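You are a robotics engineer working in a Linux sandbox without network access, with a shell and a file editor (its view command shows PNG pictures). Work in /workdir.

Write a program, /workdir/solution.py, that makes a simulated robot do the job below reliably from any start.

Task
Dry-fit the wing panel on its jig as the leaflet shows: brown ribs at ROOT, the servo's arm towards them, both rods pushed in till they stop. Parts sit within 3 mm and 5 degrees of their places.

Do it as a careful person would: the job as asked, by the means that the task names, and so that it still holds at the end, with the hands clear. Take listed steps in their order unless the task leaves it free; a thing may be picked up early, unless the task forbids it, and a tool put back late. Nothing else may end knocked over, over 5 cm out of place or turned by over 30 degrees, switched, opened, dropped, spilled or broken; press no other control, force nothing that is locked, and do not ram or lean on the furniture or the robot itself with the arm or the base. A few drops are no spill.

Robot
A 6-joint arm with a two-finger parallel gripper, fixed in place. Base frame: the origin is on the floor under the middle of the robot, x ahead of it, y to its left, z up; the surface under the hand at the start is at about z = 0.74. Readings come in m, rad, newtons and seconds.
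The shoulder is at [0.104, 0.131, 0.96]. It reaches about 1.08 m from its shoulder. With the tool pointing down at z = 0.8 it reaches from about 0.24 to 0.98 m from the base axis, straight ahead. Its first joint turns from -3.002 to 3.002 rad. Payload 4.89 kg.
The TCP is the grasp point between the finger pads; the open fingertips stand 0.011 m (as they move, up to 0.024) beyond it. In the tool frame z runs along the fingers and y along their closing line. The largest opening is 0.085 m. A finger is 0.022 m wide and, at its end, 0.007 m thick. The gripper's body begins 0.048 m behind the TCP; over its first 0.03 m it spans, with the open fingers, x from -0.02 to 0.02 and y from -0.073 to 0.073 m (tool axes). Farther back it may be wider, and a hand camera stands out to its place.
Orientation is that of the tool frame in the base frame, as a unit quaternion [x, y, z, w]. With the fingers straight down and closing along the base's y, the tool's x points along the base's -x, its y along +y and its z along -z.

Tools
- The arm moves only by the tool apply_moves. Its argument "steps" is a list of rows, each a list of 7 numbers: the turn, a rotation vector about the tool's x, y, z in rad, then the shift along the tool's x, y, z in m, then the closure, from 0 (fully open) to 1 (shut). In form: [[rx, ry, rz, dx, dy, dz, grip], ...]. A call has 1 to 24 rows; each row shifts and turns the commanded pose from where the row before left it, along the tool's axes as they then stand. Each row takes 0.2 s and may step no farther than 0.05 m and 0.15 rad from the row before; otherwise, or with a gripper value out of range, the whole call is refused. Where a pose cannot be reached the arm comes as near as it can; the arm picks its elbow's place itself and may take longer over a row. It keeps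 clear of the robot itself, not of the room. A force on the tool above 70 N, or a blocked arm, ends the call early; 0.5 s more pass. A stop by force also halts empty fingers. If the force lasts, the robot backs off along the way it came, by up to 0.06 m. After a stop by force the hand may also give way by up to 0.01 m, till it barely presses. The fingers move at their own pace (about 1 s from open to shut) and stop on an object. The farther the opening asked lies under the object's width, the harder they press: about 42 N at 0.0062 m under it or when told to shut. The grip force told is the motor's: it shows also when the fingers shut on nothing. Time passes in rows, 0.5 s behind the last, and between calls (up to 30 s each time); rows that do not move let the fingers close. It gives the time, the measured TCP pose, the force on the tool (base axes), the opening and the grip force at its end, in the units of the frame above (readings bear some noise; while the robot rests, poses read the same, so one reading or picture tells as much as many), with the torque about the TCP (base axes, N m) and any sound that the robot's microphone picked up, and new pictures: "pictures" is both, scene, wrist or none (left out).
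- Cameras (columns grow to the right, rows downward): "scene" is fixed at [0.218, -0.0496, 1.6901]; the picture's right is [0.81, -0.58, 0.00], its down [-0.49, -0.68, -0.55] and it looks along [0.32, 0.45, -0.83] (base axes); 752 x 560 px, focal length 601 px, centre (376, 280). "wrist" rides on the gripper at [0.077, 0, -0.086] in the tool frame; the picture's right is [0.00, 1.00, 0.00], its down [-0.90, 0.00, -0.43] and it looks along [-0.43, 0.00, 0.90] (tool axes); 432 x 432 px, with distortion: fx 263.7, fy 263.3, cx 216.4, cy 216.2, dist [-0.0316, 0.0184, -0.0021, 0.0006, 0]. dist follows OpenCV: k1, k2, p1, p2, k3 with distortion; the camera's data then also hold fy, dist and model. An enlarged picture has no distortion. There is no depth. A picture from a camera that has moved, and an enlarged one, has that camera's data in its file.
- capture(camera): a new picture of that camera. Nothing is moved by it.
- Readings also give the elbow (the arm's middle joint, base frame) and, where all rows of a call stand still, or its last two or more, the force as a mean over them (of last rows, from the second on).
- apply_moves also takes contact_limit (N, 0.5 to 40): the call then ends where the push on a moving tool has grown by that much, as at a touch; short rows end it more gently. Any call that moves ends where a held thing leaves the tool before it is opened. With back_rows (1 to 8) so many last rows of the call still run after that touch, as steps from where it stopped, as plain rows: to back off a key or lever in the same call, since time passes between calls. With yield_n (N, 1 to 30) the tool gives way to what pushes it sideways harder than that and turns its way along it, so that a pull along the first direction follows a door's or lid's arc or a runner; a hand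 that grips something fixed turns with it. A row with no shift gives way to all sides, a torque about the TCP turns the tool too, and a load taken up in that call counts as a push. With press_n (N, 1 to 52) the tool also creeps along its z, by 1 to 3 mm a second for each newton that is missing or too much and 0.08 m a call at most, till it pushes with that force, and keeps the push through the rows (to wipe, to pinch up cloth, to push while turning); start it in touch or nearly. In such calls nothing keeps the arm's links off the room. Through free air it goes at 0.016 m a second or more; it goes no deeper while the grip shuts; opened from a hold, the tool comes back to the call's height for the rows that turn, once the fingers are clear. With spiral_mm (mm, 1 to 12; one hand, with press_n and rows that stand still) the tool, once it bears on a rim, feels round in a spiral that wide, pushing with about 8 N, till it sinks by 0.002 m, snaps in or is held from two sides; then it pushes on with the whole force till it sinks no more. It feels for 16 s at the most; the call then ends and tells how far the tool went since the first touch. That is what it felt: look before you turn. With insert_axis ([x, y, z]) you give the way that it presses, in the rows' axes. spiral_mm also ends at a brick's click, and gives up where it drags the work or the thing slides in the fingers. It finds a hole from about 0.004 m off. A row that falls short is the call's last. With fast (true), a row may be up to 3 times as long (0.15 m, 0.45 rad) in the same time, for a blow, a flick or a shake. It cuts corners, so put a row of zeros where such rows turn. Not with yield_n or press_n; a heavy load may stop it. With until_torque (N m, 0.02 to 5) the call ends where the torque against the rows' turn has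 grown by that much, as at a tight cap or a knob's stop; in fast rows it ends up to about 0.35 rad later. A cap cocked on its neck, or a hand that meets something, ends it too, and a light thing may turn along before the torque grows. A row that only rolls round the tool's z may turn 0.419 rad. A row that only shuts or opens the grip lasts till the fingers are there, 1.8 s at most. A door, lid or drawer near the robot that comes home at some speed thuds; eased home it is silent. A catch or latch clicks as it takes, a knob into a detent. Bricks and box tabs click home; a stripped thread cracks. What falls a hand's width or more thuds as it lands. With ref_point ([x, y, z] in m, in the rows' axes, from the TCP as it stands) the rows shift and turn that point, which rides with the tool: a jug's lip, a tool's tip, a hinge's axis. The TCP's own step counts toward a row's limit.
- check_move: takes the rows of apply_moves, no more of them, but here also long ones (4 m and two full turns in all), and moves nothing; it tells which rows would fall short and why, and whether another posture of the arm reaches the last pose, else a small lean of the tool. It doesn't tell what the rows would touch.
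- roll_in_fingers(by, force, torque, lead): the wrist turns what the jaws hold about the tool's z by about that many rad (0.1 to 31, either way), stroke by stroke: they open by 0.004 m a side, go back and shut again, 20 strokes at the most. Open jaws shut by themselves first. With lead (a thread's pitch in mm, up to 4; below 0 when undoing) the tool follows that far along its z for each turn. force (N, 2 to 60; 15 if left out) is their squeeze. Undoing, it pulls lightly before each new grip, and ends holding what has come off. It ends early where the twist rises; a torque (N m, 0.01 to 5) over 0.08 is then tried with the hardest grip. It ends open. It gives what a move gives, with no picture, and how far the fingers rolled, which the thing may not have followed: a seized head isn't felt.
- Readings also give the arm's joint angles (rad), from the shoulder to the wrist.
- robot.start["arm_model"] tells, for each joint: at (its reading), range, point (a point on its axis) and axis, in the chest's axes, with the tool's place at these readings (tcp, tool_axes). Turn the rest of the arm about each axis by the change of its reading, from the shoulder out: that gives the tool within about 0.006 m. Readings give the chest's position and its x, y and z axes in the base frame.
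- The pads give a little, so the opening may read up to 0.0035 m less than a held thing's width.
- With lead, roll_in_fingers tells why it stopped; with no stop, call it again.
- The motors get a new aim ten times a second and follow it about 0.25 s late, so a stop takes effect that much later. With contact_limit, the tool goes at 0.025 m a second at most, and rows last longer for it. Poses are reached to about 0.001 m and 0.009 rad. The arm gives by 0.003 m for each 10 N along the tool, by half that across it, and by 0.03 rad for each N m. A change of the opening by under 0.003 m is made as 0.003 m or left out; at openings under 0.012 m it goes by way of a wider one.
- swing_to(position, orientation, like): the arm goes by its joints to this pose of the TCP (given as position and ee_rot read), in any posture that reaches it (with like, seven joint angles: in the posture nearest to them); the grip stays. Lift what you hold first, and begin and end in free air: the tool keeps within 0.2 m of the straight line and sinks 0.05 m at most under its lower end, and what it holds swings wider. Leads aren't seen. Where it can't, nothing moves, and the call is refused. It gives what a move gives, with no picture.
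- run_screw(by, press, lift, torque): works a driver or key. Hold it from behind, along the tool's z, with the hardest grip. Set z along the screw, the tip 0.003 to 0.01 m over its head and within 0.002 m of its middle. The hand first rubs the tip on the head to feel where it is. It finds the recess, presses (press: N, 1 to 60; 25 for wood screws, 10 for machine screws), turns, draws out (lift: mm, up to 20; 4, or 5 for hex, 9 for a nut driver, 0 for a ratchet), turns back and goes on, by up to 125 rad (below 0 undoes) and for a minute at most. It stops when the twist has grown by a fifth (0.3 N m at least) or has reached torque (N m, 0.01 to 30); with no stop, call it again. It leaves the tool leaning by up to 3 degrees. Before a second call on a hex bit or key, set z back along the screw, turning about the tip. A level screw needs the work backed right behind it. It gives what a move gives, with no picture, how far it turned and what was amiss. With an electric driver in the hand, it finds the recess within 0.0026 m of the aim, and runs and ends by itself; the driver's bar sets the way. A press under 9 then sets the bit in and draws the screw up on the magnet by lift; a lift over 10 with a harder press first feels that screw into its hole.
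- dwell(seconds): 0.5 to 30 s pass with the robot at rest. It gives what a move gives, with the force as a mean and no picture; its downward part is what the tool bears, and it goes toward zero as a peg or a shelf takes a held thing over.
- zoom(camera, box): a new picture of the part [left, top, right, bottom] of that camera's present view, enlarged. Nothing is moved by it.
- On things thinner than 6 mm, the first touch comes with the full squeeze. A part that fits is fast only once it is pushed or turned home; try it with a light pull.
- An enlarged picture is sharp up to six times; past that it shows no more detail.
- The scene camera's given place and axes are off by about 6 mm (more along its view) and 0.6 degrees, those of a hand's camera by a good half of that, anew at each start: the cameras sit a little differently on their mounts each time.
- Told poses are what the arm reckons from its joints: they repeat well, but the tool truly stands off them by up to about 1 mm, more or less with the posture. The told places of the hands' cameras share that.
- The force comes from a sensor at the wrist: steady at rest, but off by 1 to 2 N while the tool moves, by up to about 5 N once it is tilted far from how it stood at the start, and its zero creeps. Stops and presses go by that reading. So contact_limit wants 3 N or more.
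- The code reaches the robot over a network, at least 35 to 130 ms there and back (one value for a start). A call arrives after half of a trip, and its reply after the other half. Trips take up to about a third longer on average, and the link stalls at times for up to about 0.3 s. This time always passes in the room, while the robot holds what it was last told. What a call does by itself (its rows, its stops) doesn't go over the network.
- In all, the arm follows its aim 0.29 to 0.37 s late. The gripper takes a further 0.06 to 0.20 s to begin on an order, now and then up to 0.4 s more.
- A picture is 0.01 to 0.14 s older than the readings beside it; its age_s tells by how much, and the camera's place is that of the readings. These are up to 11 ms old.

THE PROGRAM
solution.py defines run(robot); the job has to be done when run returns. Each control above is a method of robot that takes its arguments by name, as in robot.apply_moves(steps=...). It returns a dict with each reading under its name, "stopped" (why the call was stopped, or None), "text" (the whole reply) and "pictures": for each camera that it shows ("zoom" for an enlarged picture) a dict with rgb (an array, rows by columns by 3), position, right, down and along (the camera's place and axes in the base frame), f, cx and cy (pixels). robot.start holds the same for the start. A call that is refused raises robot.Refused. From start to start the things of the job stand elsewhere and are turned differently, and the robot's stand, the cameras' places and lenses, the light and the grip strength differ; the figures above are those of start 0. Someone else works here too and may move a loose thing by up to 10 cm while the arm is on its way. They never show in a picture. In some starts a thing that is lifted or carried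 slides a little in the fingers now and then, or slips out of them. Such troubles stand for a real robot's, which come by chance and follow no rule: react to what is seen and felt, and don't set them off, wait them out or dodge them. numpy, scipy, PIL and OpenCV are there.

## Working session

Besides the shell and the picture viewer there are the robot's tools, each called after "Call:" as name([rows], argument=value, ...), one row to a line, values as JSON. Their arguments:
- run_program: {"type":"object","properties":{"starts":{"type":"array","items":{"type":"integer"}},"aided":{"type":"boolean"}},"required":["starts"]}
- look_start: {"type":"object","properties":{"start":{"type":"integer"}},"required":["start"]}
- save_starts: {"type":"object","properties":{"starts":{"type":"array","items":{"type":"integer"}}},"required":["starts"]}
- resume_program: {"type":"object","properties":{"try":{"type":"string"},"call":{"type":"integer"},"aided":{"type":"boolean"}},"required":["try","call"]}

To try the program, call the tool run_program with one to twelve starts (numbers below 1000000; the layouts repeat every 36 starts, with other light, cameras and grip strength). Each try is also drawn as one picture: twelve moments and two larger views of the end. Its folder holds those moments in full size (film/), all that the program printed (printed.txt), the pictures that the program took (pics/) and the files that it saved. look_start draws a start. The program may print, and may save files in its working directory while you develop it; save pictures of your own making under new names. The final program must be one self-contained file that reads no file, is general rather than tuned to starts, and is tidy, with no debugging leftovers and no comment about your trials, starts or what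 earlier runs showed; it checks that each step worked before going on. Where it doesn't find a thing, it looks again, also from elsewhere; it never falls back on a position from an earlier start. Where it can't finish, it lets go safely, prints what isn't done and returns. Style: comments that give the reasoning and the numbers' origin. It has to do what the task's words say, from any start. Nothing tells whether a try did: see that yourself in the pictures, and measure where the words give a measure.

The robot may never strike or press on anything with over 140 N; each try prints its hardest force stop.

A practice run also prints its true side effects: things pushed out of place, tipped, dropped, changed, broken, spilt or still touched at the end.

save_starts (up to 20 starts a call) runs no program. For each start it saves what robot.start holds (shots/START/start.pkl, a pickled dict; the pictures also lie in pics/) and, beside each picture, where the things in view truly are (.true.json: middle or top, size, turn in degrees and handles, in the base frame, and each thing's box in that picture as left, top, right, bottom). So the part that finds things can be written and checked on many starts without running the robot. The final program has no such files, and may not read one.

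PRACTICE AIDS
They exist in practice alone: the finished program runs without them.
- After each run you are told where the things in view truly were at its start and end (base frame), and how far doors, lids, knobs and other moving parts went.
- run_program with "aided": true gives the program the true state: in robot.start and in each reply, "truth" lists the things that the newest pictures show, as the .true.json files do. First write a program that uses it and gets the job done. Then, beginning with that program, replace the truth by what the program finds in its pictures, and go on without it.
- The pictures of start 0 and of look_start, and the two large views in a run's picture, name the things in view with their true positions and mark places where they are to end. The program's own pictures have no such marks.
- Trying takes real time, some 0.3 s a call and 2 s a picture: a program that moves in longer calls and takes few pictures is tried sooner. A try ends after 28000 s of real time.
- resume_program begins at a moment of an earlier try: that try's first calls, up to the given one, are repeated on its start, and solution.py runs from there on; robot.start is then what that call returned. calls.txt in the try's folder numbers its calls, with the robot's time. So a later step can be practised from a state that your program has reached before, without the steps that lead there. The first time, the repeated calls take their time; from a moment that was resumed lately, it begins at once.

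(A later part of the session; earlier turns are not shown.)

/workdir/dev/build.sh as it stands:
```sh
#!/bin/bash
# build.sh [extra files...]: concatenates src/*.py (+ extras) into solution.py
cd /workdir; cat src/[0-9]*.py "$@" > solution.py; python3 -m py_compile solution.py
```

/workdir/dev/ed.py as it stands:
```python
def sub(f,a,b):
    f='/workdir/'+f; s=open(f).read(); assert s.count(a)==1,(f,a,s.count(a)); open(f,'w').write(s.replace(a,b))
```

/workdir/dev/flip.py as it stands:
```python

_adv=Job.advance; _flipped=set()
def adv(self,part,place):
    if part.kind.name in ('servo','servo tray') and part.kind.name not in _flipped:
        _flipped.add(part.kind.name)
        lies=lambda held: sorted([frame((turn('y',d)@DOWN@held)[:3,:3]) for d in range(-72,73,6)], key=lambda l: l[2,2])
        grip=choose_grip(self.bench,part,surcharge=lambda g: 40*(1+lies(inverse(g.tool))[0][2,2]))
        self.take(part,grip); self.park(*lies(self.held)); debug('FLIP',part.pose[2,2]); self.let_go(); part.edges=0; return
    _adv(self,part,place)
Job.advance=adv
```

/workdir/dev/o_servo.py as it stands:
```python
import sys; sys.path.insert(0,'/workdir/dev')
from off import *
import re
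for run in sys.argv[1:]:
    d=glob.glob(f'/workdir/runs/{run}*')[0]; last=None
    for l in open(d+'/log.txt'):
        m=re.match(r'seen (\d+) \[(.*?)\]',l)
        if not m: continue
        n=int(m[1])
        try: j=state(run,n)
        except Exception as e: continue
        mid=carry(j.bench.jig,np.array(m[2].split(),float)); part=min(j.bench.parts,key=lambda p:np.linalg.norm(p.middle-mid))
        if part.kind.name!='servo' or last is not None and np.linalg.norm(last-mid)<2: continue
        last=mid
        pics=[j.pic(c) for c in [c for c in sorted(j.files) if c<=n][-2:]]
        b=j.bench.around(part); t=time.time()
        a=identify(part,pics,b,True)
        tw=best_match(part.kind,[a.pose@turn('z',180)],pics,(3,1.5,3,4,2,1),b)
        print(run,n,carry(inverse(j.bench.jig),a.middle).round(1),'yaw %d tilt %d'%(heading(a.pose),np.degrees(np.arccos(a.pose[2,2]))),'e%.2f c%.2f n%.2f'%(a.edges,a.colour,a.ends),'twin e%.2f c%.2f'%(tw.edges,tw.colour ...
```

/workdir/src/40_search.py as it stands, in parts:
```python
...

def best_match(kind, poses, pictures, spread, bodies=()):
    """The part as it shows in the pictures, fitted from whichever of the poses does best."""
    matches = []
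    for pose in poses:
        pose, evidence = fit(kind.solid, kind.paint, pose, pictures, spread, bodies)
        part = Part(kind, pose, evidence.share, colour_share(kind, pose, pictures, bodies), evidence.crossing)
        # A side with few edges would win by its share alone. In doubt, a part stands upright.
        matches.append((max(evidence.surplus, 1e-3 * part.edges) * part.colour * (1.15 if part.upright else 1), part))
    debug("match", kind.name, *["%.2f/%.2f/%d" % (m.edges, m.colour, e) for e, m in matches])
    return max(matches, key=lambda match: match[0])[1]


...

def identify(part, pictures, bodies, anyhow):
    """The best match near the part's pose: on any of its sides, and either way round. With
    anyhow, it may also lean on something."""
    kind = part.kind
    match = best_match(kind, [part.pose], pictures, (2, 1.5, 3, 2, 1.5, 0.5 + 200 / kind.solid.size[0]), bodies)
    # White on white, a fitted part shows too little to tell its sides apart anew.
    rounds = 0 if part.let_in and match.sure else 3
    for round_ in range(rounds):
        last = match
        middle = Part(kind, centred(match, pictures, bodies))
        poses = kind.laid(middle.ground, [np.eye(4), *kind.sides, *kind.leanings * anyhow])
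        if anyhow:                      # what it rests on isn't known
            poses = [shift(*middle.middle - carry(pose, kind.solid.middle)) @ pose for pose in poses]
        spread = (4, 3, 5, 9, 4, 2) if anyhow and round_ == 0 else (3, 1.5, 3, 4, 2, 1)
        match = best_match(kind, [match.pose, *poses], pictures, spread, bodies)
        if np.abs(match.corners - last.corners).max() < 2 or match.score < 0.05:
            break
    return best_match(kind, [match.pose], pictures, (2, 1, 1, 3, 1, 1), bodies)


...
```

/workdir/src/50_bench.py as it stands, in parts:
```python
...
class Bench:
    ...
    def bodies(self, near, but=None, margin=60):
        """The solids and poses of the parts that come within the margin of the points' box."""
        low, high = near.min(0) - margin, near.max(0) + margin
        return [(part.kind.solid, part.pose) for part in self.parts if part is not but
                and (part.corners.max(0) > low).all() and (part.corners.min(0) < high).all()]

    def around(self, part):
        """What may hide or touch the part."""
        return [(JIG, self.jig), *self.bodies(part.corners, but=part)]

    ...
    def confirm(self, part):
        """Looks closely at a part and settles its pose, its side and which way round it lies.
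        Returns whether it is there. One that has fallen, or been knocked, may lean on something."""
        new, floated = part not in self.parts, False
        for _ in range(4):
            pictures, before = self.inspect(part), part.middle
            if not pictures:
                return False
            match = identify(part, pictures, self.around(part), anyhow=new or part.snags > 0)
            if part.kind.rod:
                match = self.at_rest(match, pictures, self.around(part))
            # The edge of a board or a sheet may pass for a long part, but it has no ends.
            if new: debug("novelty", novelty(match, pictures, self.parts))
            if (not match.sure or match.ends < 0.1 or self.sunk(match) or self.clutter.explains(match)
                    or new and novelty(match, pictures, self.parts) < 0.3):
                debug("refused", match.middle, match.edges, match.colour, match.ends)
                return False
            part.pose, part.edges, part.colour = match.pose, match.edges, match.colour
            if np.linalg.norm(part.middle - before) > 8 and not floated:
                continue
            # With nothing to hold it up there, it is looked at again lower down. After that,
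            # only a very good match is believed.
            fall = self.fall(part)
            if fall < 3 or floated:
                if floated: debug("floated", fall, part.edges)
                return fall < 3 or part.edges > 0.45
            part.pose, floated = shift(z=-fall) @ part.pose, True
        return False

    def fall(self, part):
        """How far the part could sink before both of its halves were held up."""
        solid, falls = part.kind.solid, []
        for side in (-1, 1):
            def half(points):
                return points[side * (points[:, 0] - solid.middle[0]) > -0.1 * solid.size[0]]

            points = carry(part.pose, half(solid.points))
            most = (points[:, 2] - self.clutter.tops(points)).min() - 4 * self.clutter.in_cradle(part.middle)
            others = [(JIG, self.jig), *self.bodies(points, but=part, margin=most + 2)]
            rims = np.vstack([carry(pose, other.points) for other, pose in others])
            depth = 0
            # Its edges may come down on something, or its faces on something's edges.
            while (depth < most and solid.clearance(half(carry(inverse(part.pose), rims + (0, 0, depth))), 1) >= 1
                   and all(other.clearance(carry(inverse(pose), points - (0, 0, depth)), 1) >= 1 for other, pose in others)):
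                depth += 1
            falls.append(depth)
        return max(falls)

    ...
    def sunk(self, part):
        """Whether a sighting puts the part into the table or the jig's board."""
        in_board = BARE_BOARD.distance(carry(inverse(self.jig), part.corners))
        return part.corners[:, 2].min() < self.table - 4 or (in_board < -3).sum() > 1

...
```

Call:
resume_program(try="046_start52", call=208, aided=true)

```text
start 52: the program ran to its end; ended at 696 s after 253 calls; force stops 0; side effects: none; picture: runs/048_start52/film.png
truly, at the start (base frame, m): tip plate middle [0.569, 0.571, 0.766], turned -90.0 degrees; pale rib middle [0.569, 0.716, 0.762], turned -90.0 degrees; pale rib middle [0.569, 0.687, 0.762], turned -90.0 degrees; pale rib middle [0.569, 0.629, 0.762], turned -90.0 degrees; pale rib middle [0.569, 0.6, 0.762], turned -90.0 degrees; pale rib middle [0.569, 0.513, 0.762], turned -90.0 degrees; root rib middle [0.569, 0.658, 0.762], turned -90.0 degrees; root rib middle [0.569, 0.542, 0.762], turned -90.0 degrees; slotted spar middle [0.593, 0.046, 0.755], turned 179.0 degrees; slotted spar middle [0.644, 0.017, 0.759], turned 0.0 degrees; leading edge strip middle [0.644, -0.014, 0.76], turned 0.0 degrees; trailing edge strip middle [0.652, -0.186, 0.746], turned 175.0 degrees; top spar middle [0.644, -0.076, 0.755], turned 0.0 degrees; top spar middle [0.76, -0.12, 0.755], turned -6.0 degrees; wing joiner rod middle [0.717, 0.175, 0.764], turned -90.0 degrees; locating rod middle [0.751, 0.175, 0.763], turned -90.0 degrees
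truly, at the end (base frame, m): tip plate middle [0.569, 0.571, 0.766], turned -90.0 degrees; pale rib middle [0.569, 0.716, 0.762], turned -90.0 degrees; pale rib middle [0.569, 0.687, 0.762], turned -90.0 degrees; pale rib middle [0.569, 0.629, 0.762], turned -90.0 degrees; pale rib middle [0.569, 0.6, 0.762], turned -90.0 degrees; pale rib middle [0.569, 0.513, 0.762], turned -90.0 degrees; root rib middle [0.569, 0.658, 0.762], turned -90.0 degrees; root rib middle [0.569, 0.542, 0.762], turned -90.0 degrees; slotted spar middle [0.543, 0.28, 0.765], turned -90.0 degrees; slotted spar middle [0.603, 0.28, 0.765], turned 90.0 degrees; leading edge strip middle [0.498, 0.28, 0.766], turned -90.0 degrees; trailing edge strip middle [0.652, 0.28, 0.764], turned -90.0 degrees; top spar middle [0.644, -0.076, 0.755], turned 0.0 degrees; top spar middle [0.76, -0.12, 0.755], turned -6.0 degrees; wing joiner rod middle [0.717, 0.175, 0.764], turned -90.0 degrees; locating rod middle [0.751, 0.175, 0.763], turned -90.0 degrees
Stopped: no further servo tray is to be seen. Not fitted: servo tray.
```

```bash
cd /workdir && grep -v "^redness\|^   jig\|^hover\|^truth" runs/048_start52/log.txt | cut -c1-250 | head -70; ls runs/048_start52/pics | head -30
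```

```text
resumed 0.20 /workdir/runs/046_start52/s204.pkl 207
===== resumed
===== trailing edge strip 207
match trailing edge strip 0.32/0.97/122
match trailing edge strip 0.35/0.97/136
seen 213 [77.2  0.4  6.1] h90 tilt 1 0.35 0.9660903 mis 0.7 TRUE trailing [ 0.61 -0.98  0.03] yaw -90.0 tilt 0
===== servo tray 213
match servo tray 0.47/0.98/177
match servo tray 0.47/0.98/177 0.47/0.98/177 0.48/0.98/74 0.05/0.78/0 0.07/0.71/0
match servo tray 0.47/0.98/177
seen 217 [164.   70.    0.4] h0 tilt 0 0.47 0.9829719 mis 166.0 TRUE trailing [-86.   -70.73   5.7 ] yaw -90.0 tilt 0
plan [ 722.47  350.69  765.31   64.12    0.09 -167.04] 28.76 43.03 31.03
match servo tray 0.59/0.98/88
grip None 30.80 31.03 36.70 [ 0.3 -0.2  1.7] [-0.14  0.53 -0.71]
FLIP -0.21
match servo tray 0.40/1.00/208
match servo tray 0.05/0.52/0
match servo tray 0.04/0.65/0
match servo tray 0.04/0.53/0
match servo tray 0.66/1.00/195 0.11/0.68/0 0.15/0.66/0
match servo tray 0.05/0.55/0 0.04/0.55/0 0.02/0.58/0
match servo tray 0.07/0.68/0 0.05/0.65/0 0.07/0.58/0
match servo tray 0.09/0.53/0 0.02/0.44/0 0.03/0.56/0
match servo tray 0.46/1.00/265
match servo tray 0.05/0.59/0
match servo tray 0.07/0.69/0
match servo tray 0.04/0.54/0
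match servo tray 0.70/1.00/209 0.10/0.63/0 0.12/0.62/0
match servo tray 0.05/0.60/0 0.07/0.58/0 0.02/0.56/0
match servo tray 0.07/0.66/0 0.05/0.66/0 0.06/0.50/0
match servo tray 0.06/0.54/0 0.04/0.59/0 0.05/0.61/0
match servo tray 0.38/1.00/194
match servo tray 0.03/0.64/0
match servo tray 0.05/0.57/0
match servo tray 0.04/0.60/0
match servo tray 0.65/1.00/191 0.10/0.68/0 0.14/0.73/0
match servo tray 0.03/0.64/0 0.02/0.39/0 0.00/0.44/0
match servo tray 0.05/0.60/0 0.05/0.62/0 0.03/0.50/0
match servo tray 0.06/0.53/0 0.01/0.55/0 0.01/0.59/0
match servo tray 0.02/0.02/0
match servo tray 0.03/0.16/0
match servo tray 0.09/0.86/0
match servo tray 0.00/0.06/0
try [408.92 240.71 745.15] 0.70 0.99824315 1.00
match servo tray 0.59/1.00/102
match servo tray 0.59/1.00/102 0.36/1.00/116 0.59/1.00/102 0.09/0.96/0 0.09/0.99/0 0.14/1.00/0 0.12/1.00/0 0.11/0.95/0 0.13/0.90/0 0.28/1.00/30 0.18/1.00/17 0.07/1.00/0 0.12/0.91/0 0.11/0.95/0 0.30/1.00/34 0.17/1.00/11 0.18/1.00/19
match servo tray 0.36/1.00/117 0.36/1.00/117 0.59/1.00/102 0.10/0.93/0 0.08/0.92/0 0.13/1.00/0 0.10/0.99/0 0.10/0.77/0 0.12/0.92/0 0.21/0.99/16 0.17/1.00/13 0.08/0.99/0 0.12/0.92/0 0.10/0.77/0 0.14/1.00/0 0.14/0.98/0 0.13/0.98/0
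match servo tray 0.36/1.00/116
novelty 0.99423325
match servo tray 0.39/1.00/132
match servo tray 0.39/1.00/132 0.39/1.00/132 0.66/1.00/118 0.11/0.89/0 0.07/1.00/0 0.12/1.00/0 0.10/1.00/0 0.10/0.94/0 0.15/0.90/0 0.25/1.00/24 0.18/1.00/17 0.08/1.00/0 0.12/0.91/0 0.12/0.99/0 0.37/1.00/51 0.14/0.98/0 0.14/0.98/0
match servo tray 0.39/1.00/131
novelty 0.99486923
floated 6 0.39
try [410.05 264.39 740.55] 0.09 0.85830903 0.72
match servo tray 0.08/0.67/0
match servo tray 0.10/0.72/0 0.02/0.27/0 0.04/0.24/0 0.05/0.22/0 0.08/0.31/0 0.01/0.28/0 0.05/0.31/0 0.03/0.29/0 0.04/0.26/0 0.00/0.28/0 0.01/0.26/0 0.02/0.25/0 0.04/0.26/0 0.03/0.29/0 0.04/0.26/0 0.01/0.30/0 0.00/0.30/0
match servo tray 0.13/0.88/0 0.01/0.27/0 0.03/0.28/0 0.06/0.26/0 0.03/0.29/0 0.02/0.28/0 0.03/0.30/0 0.02/0.29/0 0.03/0.25/0 0.00/0.28/0 0.01/0.28/0 0.02/0.28/0 0.03/0.25/0 0.02/0.29/0 0.03/0.26/0 0.02/0.32/0 0.01/0.28/0
match servo tray 0.13/0.88/0 0.01/0.27/0 0.03/0.28/0 0.08/0.26/0 0.11/0.29/0 0.02/0.28/0 0.03/0.29/0 0.03/0.29/0 0.03/0.27/0 0.01/0.30/0 0.02/0.28/0 0.03/0.28/0 0.03/0.27/0 0.03/0.29/0 0.03/0.28/0 0.02/0.32/0 0.01/0.30/0
match servo tray 0.12/0.88/0
novelty 0.7810251
refused [410.28 264.63 735.77] 0.12 0.8803189 0.08
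try [395.57 263.75 738.73] 0.09 0.5340319 0.53
match servo tray 0.03/0.53/0
match servo tray 0.04/0.52/0 0.03/0.52/0 0.04/0.52/0 0.02/0.57/0 0.02/0.55/0 0.02/0.51/0 0.02/0.53/0 0.03/0.55/0 0.02/0.55/0 0.01/0.49/0 0.01/0.54/0 0.01/0.55/0 0.02/0.55/0 0.02/0.54/0 0.04/0.53/0 0.01/0.54/0 0.02/0.53/0
match servo tray 0.03/0.53/0
novelty 0.52243453
refused [395.83 263.83 738.3 ] 0.03 0.5262104 0.03
try [407.24 208.39 757.34] 0.07 0.69201285 0.58
match servo tray 0.02/0.51/0
239_zoom.json
239_zoom.png
241_zoom.json
241_zoom.png
242_zoom.json
242_zoom.png
245_zoom.json
245_zoom.png
246_zoom.json
246_zoom.png
248_zoom.json
248_zoom.png
250_zoom.json
250_zoom.png
253_wrist.json
253_wrist.png
257_wrist.json
257_wrist.png
269_zoom.json
269_zoom.png
270_zoom.json
270_zoom.png
272_zoom.json
272_zoom.png
273_zoom.json
273_zoom.png
275_zoom.json
275_zoom.png
276_zoom.json
276_zoom.png
```

View /workdir/runs/048_start52/film.png

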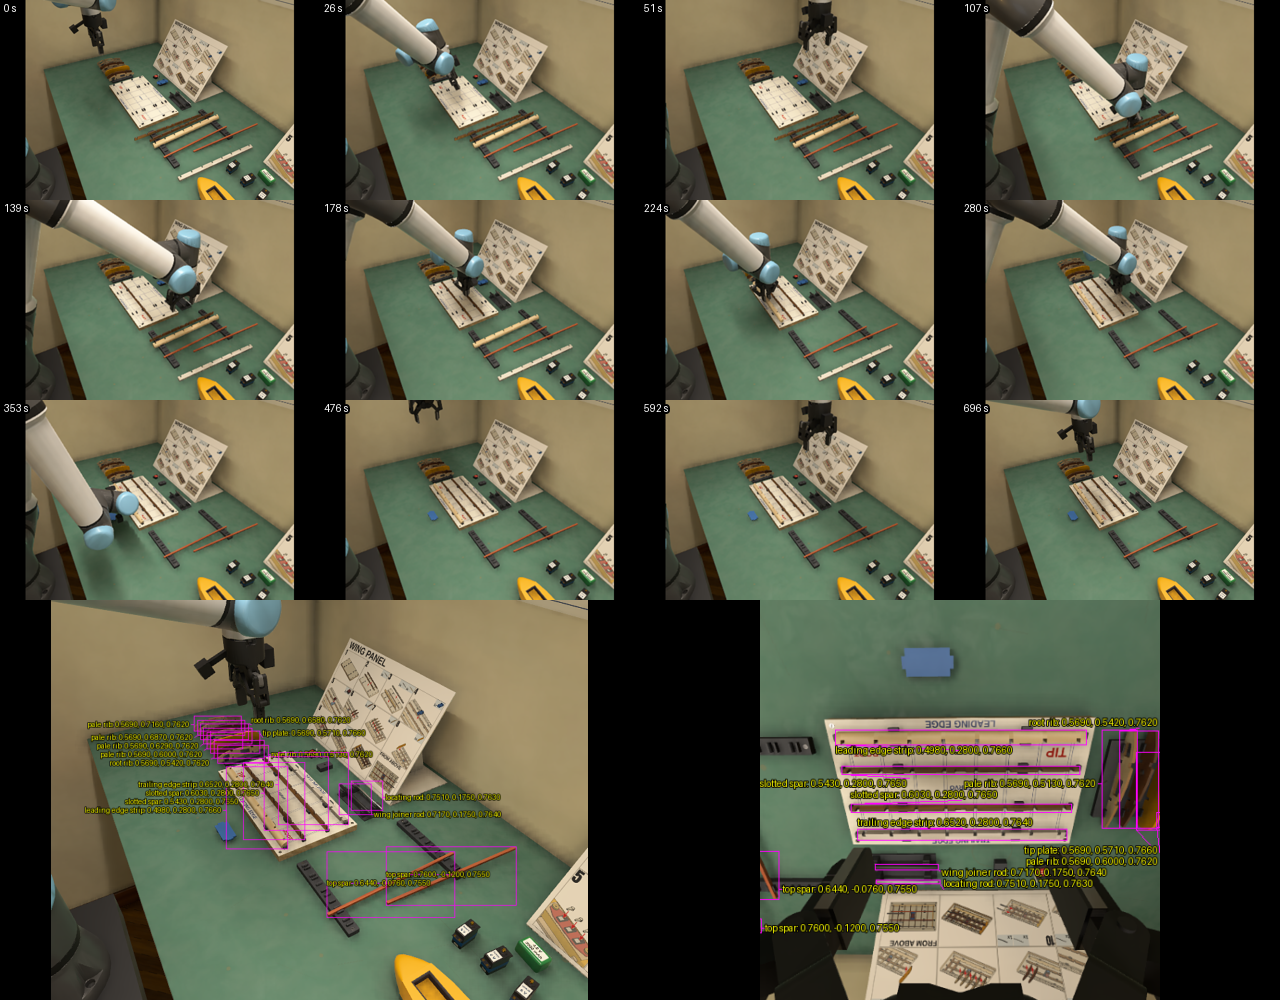

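```bash
cd /workdir && cat > /tmp/e6.py <<'EOF'
import sys; sys.path.insert(0,'dev')
from ed import sub
Q='src/40_search.py'; B='src/50_bench.py'
sub(Q,'''def best_match(kind, poses, pictures, spread, bodies=()):
    """The part as it shows in the pictures, fitted from whichever of the poses does best."""''',
'''def best_match(kind, poses, pictures, spread, bodies=(), likely=bool):
    """The part as it shows in the pictures, fitted from whichever of the poses does best. Among
    those that do nearly as well, a likely one goes first."""''')
sub(Q,'''    return max(matches, key=lambda match: match[0])[1]
''','''    matches.sort(key=lambda match: -match[0])
    return next((part for merit, part in matches if merit > 0.55 * matches[0][0] and likely(part)), matches[0][1])
''')
sub(Q,'def identify(part, pictures, bodies, anyhow):','def identify(part, pictures, bodies, anyhow, likely):')
sub(Q,'[match.pose, *poses], pictures, spread, bodies)','[match.pose, *poses], pictures, spread, bodies, likely)')
sub(B,'''            match = identify(part, pictures, self.around(part), anyhow=new or part.snags > 0)
''','''            match = identify(part, pictures, self.around(part), anyhow=new or part.snags > 0,
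                             likely=lambda guess: not self.sunk(guess) and self.fall(guess, part) < 3)
''')
sub(B,'''    def fall(self, part):
        """How far the part could sink before both of its halves were held up."""''','''    def fall(self, part, but=None):
        """How far the part could sink before something but that one held up both of its halves."""''')
sub(B,'self.bodies(points, but=part, margin=most + 2)','self.bodies(points, but or part, margin=most + 2)')
EOF
python3 /tmp/e6.py && sed -i 's/a=identify(part,pics,b,True)/a=identify(part,pics,b,True,lambda g: not j.bench.sunk(g) and j.bench.fall(g,part)<3)/' dev/o_servo.py && dev/build.sh dev/dbg.py && python3 dev/o_servo.py 047_start49 046_start52; dev/build.sh dev/dbg.py dev/flip.py
```

```text
047_start49 727 [ 0.3 40.8 12.7] yaw -66 tilt 3 e0.23 c0.80 n0.20 twin e0.22 c0.83 3.8s flat win [ 0.21 -0.12  0.88] yaw -66.0 tilt 0
047_start49 742 [-10.3  39.9  12. ] yaw -66 tilt 1 e0.22 c0.75 n0.22 twin e0.19 c0.72 3.6s flat win [ 0.39 -0.31  1.22] yaw -66.0 tilt 0
047_start49 921 [-10.9  60.   12. ] yaw -66 tilt 1 e0.23 c0.67 n0.21 twin e0.20 c0.66 3.6s flat win [-0.05 -0.42  1.15] yaw -66.0 tilt 0
047_start49 998 [-10.7  60.1  12.4] yaw -66 tilt 0 e0.19 c0.75 n0.17 twin e0.18 c0.67 7.1s flat win [-1.38 -2.81  0.42] yaw -66.0 tilt 0
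047_start49 1032 [-165.    15.3   -5.6] yaw -1 tilt 2 e0.36 c0.96 n0.37 twin e0.31 c0.02 2.8s flat win [ 0.02 -0.74  0.74] yaw -2.0 tilt 0
047_start49 1059 [-2.1 -1.5 25.6] yaw -90 tilt 1 e0.31 c0.78 n0.29 twin e0.26 c0.49 0.2s flat win [ 0.15 -0.97  0.54] yaw -90.0 tilt 0
046_start52 241 [168.9 144.3  -5.1] yaw -73 tilt 0 e0.38 c0.96 n0.37 twin e0.30 c0.01 3.0s 
046_start52 284 [181.7 227.   -6.1] yaw -71 tilt 1 e0.32 c0.98 n0.35 twin e0.27 c0.01 2.8s 
046_start52 302 [-164.3    0.1   -6.1] yaw -89 tilt 1 e0.34 c0.99 n0.30 twin e0.27 c0.01 2.9s 
046_start52 331 [-2.1 -1.9 25.4] yaw -89 tilt 1 e0.34 c0.90 n0.31 twin e0.29 c0.65 4.0s 
```

Call:
resume_program(try="046_start52", call=208, aided=true)

```text
start 52: the program ran to its end; ended at 506 s after 115 calls; force stops 0; side effects: none; picture: runs/049_start52/film.png
truly, at the start (base frame, m): tip plate middle [0.569, 0.571, 0.766], turned -90.0 degrees; pale rib middle [0.569, 0.716, 0.762], turned -90.0 degrees; pale rib middle [0.569, 0.687, 0.762], turned -90.0 degrees; pale rib middle [0.569, 0.629, 0.762], turned -90.0 degrees; pale rib middle [0.569, 0.6, 0.762], turned -90.0 degrees; pale rib middle [0.569, 0.513, 0.762], turned -90.0 degrees; root rib middle [0.569, 0.658, 0.762], turned -90.0 degrees; root rib middle [0.569, 0.542, 0.762], turned -90.0 degrees; slotted spar middle [0.593, 0.046, 0.755], turned 179.0 degrees; slotted spar middle [0.644, 0.017, 0.759], turned 0.0 degrees; leading edge strip middle [0.644, -0.014, 0.76], turned 0.0 degrees; trailing edge strip middle [0.652, -0.186, 0.746], turned 175.0 degrees; top spar middle [0.644, -0.076, 0.755], turned 0.0 degrees; top spar middle [0.76, -0.12, 0.755], turned -6.0 degrees; wing joiner rod middle [0.717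, 0.175, 0.764], turned -90.0 degrees; locating rod middle [0.751, 0.175, 0.763], turned -90.0 degrees
truly, at the end (base frame, m): tip plate middle [0.569, 0.571, 0.766], turned -90.0 degrees; pale rib middle [0.569, 0.716, 0.762], turned -90.0 degrees; pale rib middle [0.569, 0.687, 0.762], turned -90.0 degrees; pale rib middle [0.569, 0.629, 0.762], turned -90.0 degrees; pale rib middle [0.569, 0.6, 0.762], turned -90.0 degrees; pale rib middle [0.569, 0.513, 0.762], turned -90.0 degrees; root rib middle [0.569, 0.658, 0.762], turned -90.0 degrees; root rib middle [0.569, 0.542, 0.762], turned -90.0 degrees; slotted spar middle [0.543, 0.28, 0.765], turned -90.0 degrees; slotted spar middle [0.603, 0.28, 0.765], turned 90.0 degrees; leading edge strip middle [0.498, 0.28, 0.766], turned -90.0 degrees; trailing edge strip middle [0.652, 0.28, 0.764], turned -90.0 degrees; top spar middle [0.644, -0.076, 0.755], turned 0.0 degrees; top spar middle [0.76, -0.12, 0.755], turned -6.0 degrees; wing joiner rod middle [0.717, 0.175, 0.764], turned -90.0 degrees; locating rod middle [0.751, 0.175, 0.763], turned -90.0 degrees
The wing panel is dry-fitted.
```

```bash
cd /workdir && grep -v "^redness\|^   jig\|^hover\|^truth\|^match" runs/049_start52/log.txt | cut -c1-250 | head -70
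```

```text
resumed 0.20 /workdir/runs/046_start52/s204.pkl 207
===== resumed
===== trailing edge strip 207
seen 213 [77.4  0.5  5.9] h90 tilt 1 0.35 0.9725256 mis 0.6 TRUE trailing [ 0.44 -1.04  0.21] yaw -90.0 tilt 0
===== servo tray 213
seen 217 [164.3  70.1   0.5] h0 tilt 0 0.49 0.9823644 mis 166.3 TRUE trailing [-86.31 -70.83   5.58] yaw -90.0 tilt 0
plan [ 722.78  350.78  765.43   64.12    0.09 -167.03] 28.76 43.03 31.03
grip None 30.80 31.03 36.70 [ 0.6 -0.2  2.6] [0.19 0.09 0.28]
FLIP -0.21
try [409.09 246.16 745.8 ] 0.71 0.9986254 1.00
novelty 0.99426603
seen 245 [-165.   -33.9  -13.3] h90 tilt 179 0.62 0.9960859 mis inf TRUE leading  [88.73 33.88 21.48] yaw -90.0 tilt 0
plan [409.22 265.13 768.87 -42.74  42.63  82.1 ] 13.18 43.03 31.03
grip None 30.80 31.03 37.10 [-2.7  0.3  3.1] [0.   0.16 0.16]
refused [407.57 277.52 770.24] 0.16 0.9163946 0.07
try [408.92 259.18 738.16] 0.61 0.9956889 0.99
novelty 0.9937059
seen 278 [-164.8  -20.9  -13.5] h90 tilt 0 0.46 0.995471 mis 194.7 TRUE leading  [88.53 20.92 21.73] yaw -90.0 tilt 0
plan [409.47 259.08 761.23   0.     0.    89.84] 1.45 43.03 31.03
grip stop 30.80 31.03 37.10 [-1.8  0.7  5.9] [-0.02  0.53  1.17]
held [-0.4   0.22 -0.1   0.02 -0.04 -0.07] 0.38 0.29 0.08 0.04
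down 4 1.05
seen 303 [-1.8 -0.1 15. ] h0 tilt 0 0.49 0.9948448 mis 0.8 TRUE slotted  [-29.33  -0.37  -7.89] yaw -90.0 tilt 0
===== slotted spar 303
```

View /workdir/runs/049_start52/film.png

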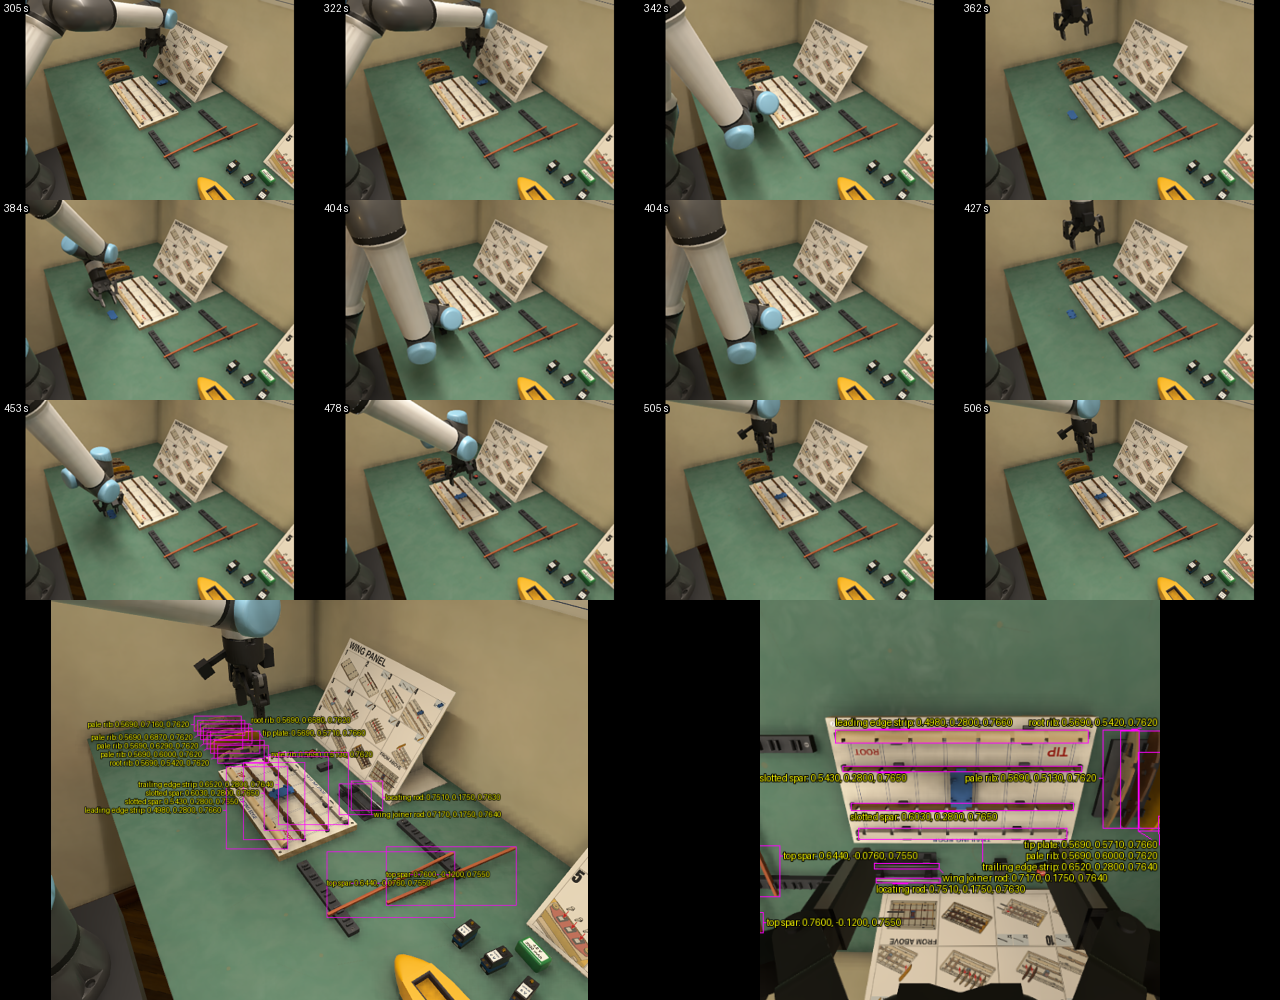

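```bash
cd /workdir && echo 1 > dev/resume.txt; sed -n '/^2[34][0-9] /p' runs/046_start52/moves.txt | cut -c1-100; ls runs/046_start52/s*.pkl | tr '\n' ' ' | sed 's/runs.046_start52.//g'; sed -n '/^5[34][0-9] /p' runs/046_start52/moves.txt | cut -c1-100;  sed -n '/^4[23][0-9] /p' runs/046_start51/moves.txt | cut -c1-100
```

```text
230 apply_moves 8 {} t=344.0 [ 581.9  118.8 1083.2] gap 85.2 F [0.3 0.5 0.4] T [-0.07  0.06 -0.02] 
233 apply_moves 24 {} t=353.4 [572.2 245.9 885.1] gap 85.2 F [0.3 0.5 0.6] T [-0.08  0.05  0.02] 
234 apply_moves 5 {} t=355.1 [571.3 257.9 867.2] gap 85.2 F [0.3 0.4 0.6] T [-0.07  0.06 -0.01] 
236 apply_moves 9 {} t=357.7 [571. 379. 890.] gap 85.2 F [0.  0.4 0.5] T [-0.1   0.   -0.01] 
238 apply_moves 15 {} t=363.1 [721.3 420.  852.4] gap 85.2 F [0.2 0.5 0.3] T [-0.06  0.04  0.  ] 
240 apply_moves 8 {} t=365.6 [818.2 441.  890.7] gap 85.2 F [0.7 0.2 0.1] T [-0.04  0.12 -0.01] 
242 apply_moves 15 {} t=370.9 [475.1 280.5 865.3] gap 85.2 F [0.5 0.5 0.3] T [-0.06  0.08  0.  ] 
245 apply_moves 9 {} t=373.7 [595.7 281.  889. ] gap 85.2 F [0.4 0.8 0.2] T [-0.11  0.06 -0.01] 
248 apply_moves 7 {} t=376.3 [630.5 280.8 863.4] gap 85.2 F [0.3 0.5 0.3] T [-0.08  0.05  0.01] 
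s1012.pkl s1017.pkl s1047.pkl s1077.pkl s1082.pkl s1107.pkl s1137.pkl s1194.pkl s1214.pkl s1246.pkl s1272.pkl s129.pkl s1306.pkl s1342.pkl s135.pkl s1368.pkl s173.pkl s179.pkl s204.pkl s208.pkl s237.pkl s241.pkl s261.pkl s284.pkl s302.pkl s331.pkl s336.pkl s357.pkl s387.pkl s416.pkl s422.pkl s437.pkl s467.pkl s482.pkl s497.pkl s521.pkl s545.pkl s571.pkl s609.pkl s61.pkl s674.pkl s688.pkl s712.pkl s752.pkl s778.pkl s804.pkl s832.pkl s868.pkl s88.pkl s914.pkl s94.pkl s946.pkl s974.pkl 530 apply_moves 16 {} t=904.3 [354.2 274.8 834.8] gap 4.0 F [0.6 0.3 0.7] T [-0.03  0.09  0.01] 
531 apply_moves 14 {'contact_limit': 6} t=907.8 [354.6 275.4 787.6] gap 4.0 F [0.5 0.4 3.5] T [-0.14
532 apply_moves 24 {'contact_limit': 4} t=909.0 [354.5 275.2 787.4] gap 4.0 F [0.2 0.3 0.6] T [-0.06
533 apply_moves 2 {} t=910.4 [354.6 275.3 787.4] gap 12.8 F [0.3 0.2 0.8] T [-0.03  0.07  0.03] 
534 apply_moves 7 {} t=912.5 [354.8 274.3 832.5] gap 12.8 F [0.3 0.4 0.6] T [-0.07  0.05 -0.03] 
535 apply_moves 17 {} t=916.6 [332.7 280.1 864.2] gap 12.8 F [0.9 0.3 0.6] T [-0.03  0.15  0.02] 
536 apply_moves 2 {} t=918.7 [332.7 280.1 864.2] gap 84.8 F [0.9 0.2 0.3] T [-0.01  0.16  0.03] 
538 apply_moves 9 {} t=921.4 [454.2 280.8 888.3] gap 84.8 F [0.4 0.4 0.6] T [-0.08  0.06  0.  ] 
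541 apply_moves 9 {} t=925.7 [333.4 282.1 854.1] gap 84.8 F [0.6 0.9 0.8] T [-0.11  0.1   0.01] 
543 apply_moves 9 {} t=928.4 [453.6 283.3 877.7] gap 84.8 F [-0.2  0.5  0.6] T [-0.08 -0.03 -0.01] 
546 apply_moves 2 {} t=931.6 [453.6 283.3 877.7] gap 16.8 F [-0.2  0.7  0.6] T [-0.1  -0.04 -0.01] 
547 apply_moves 17 {} t=935.8 [355.2 277.1 818.4] gap 16.8 F [0.4 0.4 1. ] T [-0.04  0.08  0.  ] 
549 apply_moves 4 {'contact_limit': 5} t=937.5 [355.7 277.1 805.2] gap 16.8 F [0.6 0.4 0.9] T [-0.07
421 apply_moves 8 {} t=711.4 [ 648.7  259.7 1083.2] gap 85.3 F [-0.4  0.5 -0.3] T [-0.08 -0.06  0.01
424 apply_moves 24 {} t=721.0 [740.8 386.9 869.1] gap 85.3 F [-0.5  0.  -0.1] T [ 0.01 -0.07  0.  ] 
425 apply_moves 5 {} t=722.8 [749.2 398.5 844.8] gap 85.3 F [-0.9 -0.2  0.1] T [ 0.03 -0.14  0.  ] 
427 apply_moves 9 {} t=725.6 [747.5 519.8 868.4] gap 85.3 F [-0.9 -0.6 -0.7] T [ 0.08 -0.12  0.  ] 
429 apply_moves 17 {} t=731.0 [521.2 379.7 863.7] gap 85.3 F [-0.1  0.  -0.6] T [ 0.01 -0.01  0.  ] 
432 apply_moves 9 {} t=733.9 [641.8 379.2 887.5] gap 85.3 F [-0.8 -0.1 -0.7] T [ 0.  -0.1  0. ] 
435 apply_moves 7 {} t=736.7 [581.2 379.3 864.9] gap 85.3 F [-0.1  0.2 -0.2] T [-0.04 -0.01  0.  ] 
438 apply_moves 9 {} t=739.5 [702.  379.2 887.3] gap 85.3 F [-1.4 -0.1 -0.4] T [ 0.01 -0.2   0.  ] 
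```

Call:
resume_program(try="046_start52", call=242, aided=true)

```text
start 52: the program ran to its end; ended at 489 s after 69 calls; force stops 0; side effects: none; picture: runs/050_start52/film.png
truly, at the start (base frame, m): tip plate middle [0.569, 0.571, 0.766], turned -90.0 degrees; pale rib middle [0.569, 0.716, 0.762], turned -90.0 degrees; pale rib middle [0.569, 0.687, 0.762], turned -90.0 degrees; pale rib middle [0.569, 0.629, 0.762], turned -90.0 degrees; pale rib middle [0.569, 0.6, 0.762], turned -90.0 degrees; pale rib middle [0.569, 0.513, 0.762], turned -90.0 degrees; root rib middle [0.569, 0.658, 0.762], turned -90.0 degrees; root rib middle [0.569, 0.542, 0.762], turned -90.0 degrees; slotted spar middle [0.593, 0.046, 0.755], turned 179.0 degrees; slotted spar middle [0.644, 0.017, 0.759], turned 0.0 degrees; leading edge strip middle [0.644, -0.014, 0.76], turned 0.0 degrees; trailing edge strip middle [0.652, -0.186, 0.746], turned 175.0 degrees; top spar middle [0.644, -0.076, 0.755], turned 0.0 degrees; top spar middle [0.76, -0.12, 0.755], turned -6.0 degrees; wing joiner rod middle [0.717, 0.175, 0.764], turned -90.0 degrees; locating rod middle [0.751, 0.175, 0.763], turned -90.0 degrees
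truly, at the end (base frame, m): tip plate middle [0.569, 0.571, 0.766], turned -90.0 degrees; pale rib middle [0.569, 0.716, 0.762], turned -90.0 degrees; pale rib middle [0.569, 0.687, 0.762], turned -90.0 degrees; pale rib middle [0.569, 0.629, 0.762], turned -90.0 degrees; pale rib middle [0.569, 0.6, 0.762], turned -90.0 degrees; pale rib middle [0.569, 0.513, 0.762], turned -90.0 degrees; root rib middle [0.569, 0.658, 0.762], turned -90.0 degrees; root rib middle [0.569, 0.542, 0.762], turned -90.0 degrees; slotted spar middle [0.543, 0.28, 0.765], turned -90.0 degrees; slotted spar middle [0.603, 0.28, 0.765], turned 90.0 degrees; leading edge strip middle [0.498, 0.28, 0.766], turned -90.0 degrees; trailing edge strip middle [0.652, 0.28, 0.764], turned -90.0 degrees; top spar middle [0.644, -0.076, 0.755], turned 0.0 degrees; top spar middle [0.76, -0.12, 0.755], turned -6.0 degrees; wing joiner rod middle [0.717, 0.175, 0.764], turned -90.0 degrees; locating rod middle [0.751, 0.175, 0.763], turned -90.0 degrees
Trying again: the servo is no longer where it was.
The wing panel is dry-fitted.
```

```bash
cd /workdir && grep -v "^redness\|^   jig\|^hover\|^truth\|^match" runs/050_start52/log.txt | cut -c1-250 | head -70; head -5 runs/050_start52/calls.txt; sed -n '238,246p' runs/046_start52/calls.txt
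```

```text
resumed 0.10 /workdir/runs/046_start52/s241.pkl 242
===== resumed
===== servo 242
seen 246 [169.  144.3  -4.6] h-74 tilt 0 0.36 0.85022557 mis 174.7 TRUE trailing [ -90.87 -145.07   10.85] yaw -90.0 tilt 0
plan [738.14 441.8  763.66 -38.34  29.01  99.89] 28.29 42.03 30.03
MISHAP the servo is no longer where it was
refused [742.86 425.06 753.12] 0.00 0.013325573 0.00
try [754.78 507.82 750.49] 0.50 0.97404695 0.97
novelty 0.97436696
seen 269 [181.4 226.9  -5.8] h-71 tilt 1 0.34 0.9742239 mis 229.4 TRUE pale rib [-186.08    5.31   10.14] yaw -90.0 tilt 0
plan [755.08 507.69 767.58   0.     0.    18.76] 6.54 39.63 27.63
grip None 27.20 27.63 37.30 [0.3 0.9 1.1] [0.17 0.42 0.36]
held [-0.09  0.07  0.08  0.01  0.03 -0.02] 0.28 0.14 0.16 0.15
down 4 -0.33
seen 292 [-2.3 -1.9 25.1] h-88 tilt 1 0.34 0.88533926 mis 1.4 TRUE slotted  [-28.89   1.43 -17.96] yaw -90.0 tilt 0
===== slotted spar 292
1 0.4 s capture
2 0.5 s capture
3 4.0 s apply_moves
4 4.1 s capture
5 4.5 s zoom
238 363.1 s apply_moves
239 363.2 s zoom
240 365.6 s apply_moves
241 365.6 s zoom
242 370.9 s apply_moves
243 371.0 s zoom
244 371.1 s zoom
245 373.7 s apply_moves
246 373.8 s zoom
```

Call:
resume_program(try="046_start52", call=303, aided=true)

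```text
start 52: the program ran to its end; ended at 3224 s after 1394 calls; force stops 0; side effects: none; picture: runs/051_start52/film.png
truly, at the start (base frame, m): tip plate middle [0.569, 0.571, 0.766], turned -90.0 degrees; pale rib middle [0.569, 0.716, 0.762], turned -90.0 degrees; pale rib middle [0.569, 0.687, 0.762], turned -90.0 degrees; pale rib middle [0.569, 0.629, 0.762], turned -90.0 degrees; pale rib middle [0.569, 0.6, 0.762], turned -90.0 degrees; pale rib middle [0.569, 0.513, 0.762], turned -90.0 degrees; root rib middle [0.569, 0.658, 0.762], turned -90.0 degrees; root rib middle [0.569, 0.542, 0.762], turned -90.0 degrees; slotted spar middle [0.593, 0.046, 0.755], turned 179.0 degrees; slotted spar middle [0.644, 0.017, 0.759], turned 0.0 degrees; leading edge strip middle [0.644, -0.014, 0.76], turned 0.0 degrees; trailing edge strip middle [0.652, -0.186, 0.746], turned 175.0 degrees; top spar middle [0.644, -0.076, 0.755], turned 0.0 degrees; top spar middle [0.76, -0.12, 0.755], turned -6.0 degrees; wing joiner rod middle [0.717, 0.175, 0.764], turned -90.0 degrees; locating rod middle [0.751, 0.175, 0.763], turned -90.0 degrees
truly, at the end (base frame, m): tip plate middle [0.569, 0.571, 0.766], turned -90.0 degrees; pale rib middle [0.569, 0.716, 0.762], turned -90.0 degrees; pale rib middle [0.569, 0.687, 0.762], turned -90.0 degrees; pale rib middle [0.569, 0.629, 0.762], turned -90.0 degrees; pale rib middle [0.569, 0.6, 0.762], turned -90.0 degrees; pale rib middle [0.569, 0.513, 0.762], turned -90.0 degrees; root rib middle [0.569, 0.658, 0.762], turned -90.0 degrees; root rib middle [0.569, 0.542, 0.762], turned -90.0 degrees; slotted spar middle [0.543, 0.28, 0.765], turned -90.0 degrees; slotted spar middle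 [0.603, 0.28, 0.765], turned 90.0 degrees; leading edge strip middle [0.498, 0.28, 0.766], turned -90.0 degrees; trailing edge strip middle [0.652, 0.28, 0.764], turned -90.0 degrees; top spar middle [0.644, -0.076, 0.755], turned 0.0 degrees; top spar middle [0.76, -0.12, 0.755], turned -6.0 degrees; wing joiner rod middle [0.717, 0.175, 0.764], turned -90.0 degrees; locating rod middle [0.751, 0.175, 0.763], turned -90.0 degrees
Trying again: there is no room for the fingers round the servo.
Stopped: the servo could not be fitted. Not fitted: servo.
```

```bash
cd /workdir && grep -v "^redness\|^   jig\|^hover\|^truth\|^match" runs/051_start52/log.txt | cut -c1-250 | head -70; dev/build.sh dev/dbg.py
```

```text
resumed 0.00 /workdir/runs/046_start52/s302.pkl 303
===== resumed
===== servo 303
seen 308 [-164.5    0.1   -5.8] h-89 tilt 1 0.34 0.9116616 mis 162.5 TRUE leading  [88.29 -0.1  14.01] yaw -90.0 tilt 0
plan [409.71 295.26 764.28 -27.27  27.27  86.49] 32.08 42.03 30.03
grip stop 30.00 30.03 36.90 [-1.9  0.9  6.5] [0.43 0.07 0.14]
FLIP 0.02
try [528.22 416.91 777.77] 0.18 0.3934905 0.39
novelty 0.49550733
refused [526.96 418.29 780.21] 0.31 0.2357933 0.32
try [528.03 159.3  792.75] 0.18 0.36969385 0.37
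novelty 0.56386864
refused [527.86 159.22 787.32] 0.06 0.25817588 0.06
try [528.1  155.68 772.8 ] 0.17 0.39935172 0.40
novelty 0.40587834
refused [529.96 154.17 769.61] 0.05 0.3058865 0.04
try [514.48 405.99 786.76] 0.12 0.57436466 0.57
novelty 0.49580917
refused [513.8  406.03 781.1 ] 0.18 0.05538072 0.17
try [530.09 152.78 758.76] 0.17 0.3794495 0.38
novelty 0.6545013
refused [529.07 155.45 759.48] 0.10 0.97717 0.09
try [406.76 280.25 751.46] 0.38 0.14836626 0.15
novelty 0.6275752
refused [406.23 280.08 752.36] 0.30 0.108526185 0.30
try [ 683.3  -226.96  771.25] 0.19 0.67487407 0.62
novelty 0.46927696
refused [ 685.28 -226.81  770.35] 0.24 0.37723 0.23
try [ 686.07 -235.07  754.9 ] 0.20 0.5427063 0.48
novelty 0.5238239
refused [ 686.74 -236.57  754.47] 0.16 0.23908761 0.16
try [ 687.61 -236.    793.51] 0.19 0.34086257 0.31
novelty 0.12087489
refused [ 688.14 -236.07  795.18] 0.18 0.14331964 0.18
try [737.69 354.   762.14] 0.22 0.30181485 0.26
novelty 0.19399314
refused [741.42 352.73 756.66] 0.16 0.013414184 0.16
try [532.88 149.56 785.86] 0.10 0.52388954 0.52
novelty 0.37930304
refused [531.77 149.97 780.78] 0.05 0.33241296 0.05
try [734.05 353.67 773.63] 0.24 0.23567718 0.22
novelty 0.311231
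refused [731.44 354.39 771.53] 0.06 0.41795242 0.09
try [ 190.98 -102.6   793.62] 0.45 0.99593437 1.00
try [188.98 -83.45 794.97] 0.41 0.9982641 1.00
try [219.68  -9.6  794.21] 0.29 0.63019836 0.63
try [189.23 -18.31 755.96] 0.24 0.7297116 0.73
try [203.7  -13.9  773.52] 0.24 0.7338871 0.73
try [202.54 113.6  774.81] 0.26 0.6359911 0.64
try [ 684.55 -228.64  757.95] 0.18 0.6913277 0.65
novelty 0.45632204
refused [ 685.16 -227.63  752.  ] 0.27 0.48795545 0.24
try [ 689.07 -226.29  771.9 ] 0.22 0.58344966 0.50
novelty 0.34170085
refused [ 686.93 -227.67  771.46] 0.17 0.17705354 0.18
try [527.43 404.57 755.38] 0.13 0.37385517 0.37
novelty 0.48549527
seen 486 [-46.6 123.2  -3.2] h-88 tilt 2 0.37 0.9074992 mis 125.0 TRUE pale rib [ 41.69 109.47   7.49] yaw -90.0 tilt 0
MISHAP there is no room for the fingers round the servo
seen 491 [-46.5 123.6  -2.5] h-89 tilt 2 0.44 0.90835357 mis 125.4 TRUE pale rib [ 41.61 109.09   6.87] yaw -90.0 tilt 0
MISHAP there is no room for the fingers round the servo
try [ 683.25 -227.04  770.86] 0.18 0.62612045 0.59
novelty 0.53237134
seen 521 [ 110.  -507.8    8.8] h-175 tilt 116 0.25 0.5632767 mis inf TRUE top spar [ 74.68 107.16 -12.36] yaw -6.0 tilt 4
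refused [ 684.84 -226.71  764.08] 0.25 0.13023631 0.24
try [ 689.19 -226.58  771.76] 0.25 0.45733014 0.41
novelty 0.30005854
refused [ 690.26 -225.98  770.63] 0.21 0.023398627 0.14
try [ 689.81 -228.76  754.32] 0.28 0.27964917 0.26
novelty 0.49916476
```

Call:
resume_program(try="046_start52", call=546, aided=true)

```text
start 52: the program ran to its end; ended at 3838 s after 1518 calls; force stops 0; side effects: none; picture: runs/052_start52/film.png
truly, at the start (base frame, m): tip plate middle [0.569, 0.571, 0.766], turned -90.0 degrees; pale rib middle [0.569, 0.716, 0.762], turned -90.0 degrees; pale rib middle [0.569, 0.687, 0.762], turned -90.0 degrees; pale rib middle [0.569, 0.629, 0.762], turned -90.0 degrees; pale rib middle [0.569, 0.6, 0.762], turned -90.0 degrees; pale rib middle [0.569, 0.513, 0.762], turned -90.0 degrees; root rib middle [0.569, 0.658, 0.762], turned -90.0 degrees; root rib middle [0.569, 0.542, 0.762], turned -90.0 degrees; slotted spar middle [0.593, 0.046, 0.755], turned 179.0 degrees; slotted spar middle [0.644, 0.017, 0.759], turned 0.0 degrees; leading edge strip middle [0.644, -0.014, 0.76], turned 0.0 degrees; trailing edge strip middle [0.652, -0.186, 0.746], turned 175.0 degrees; top spar middle [0.644, -0.076, 0.755], turned 0.0 degrees; top spar middle [0.76, -0.12, 0.755], turned -6.0 degrees; wing joiner rod middle [0.717, 0.175, 0.764], turned -90.0 degrees; locating rod middle [0.751, 0.175, 0.763], turned -90.0 degrees
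truly, at the end (base frame, m): tip plate middle [0.569, 0.571, 0.766], turned -90.0 degrees; pale rib middle [0.569, 0.716, 0.762], turned -90.0 degrees; pale rib middle [0.569, 0.687, 0.762], turned -90.0 degrees; pale rib middle [0.569, 0.629, 0.762], turned -90.0 degrees; pale rib middle [0.569, 0.6, 0.762], turned -90.0 degrees; pale rib middle [0.41, 0.28, 0.754], turned 0.0 degrees; root rib middle [0.356, 0.282, 0.752], turned -180.0 degrees; root rib middle [0.576, 0.126, 0.772], turned -90.0 degrees; slotted spar middle [0.543, 0.28, 0.765], turned -90.0 degrees; slotted spar middle [0.603, 0.28, 0.765], turned 90.0 degrees; leading edge strip middle [0.498, 0.28, 0.766], turned -90.0 degrees; trailing edge strip middle [0.652, 0.28, 0.764], turned -90.0 degrees; top spar middle [0.644, -0.076, 0.755], turned 0.0 degrees; top spar middle [0.76, -0.12, 0.755], turned -6.0 degrees; wing joiner rod middle [0.717, 0.175, 0.764], turned -90.0 degrees; locating rod middle [0.751, 0.175, 0.763], turned -90.0 degrees
Trying again: the arm was stopped on its way.
Trying again: the servo is no longer where it was.
Stopped: no further servo is to be seen. Not fitted: servo, brown rib.
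```

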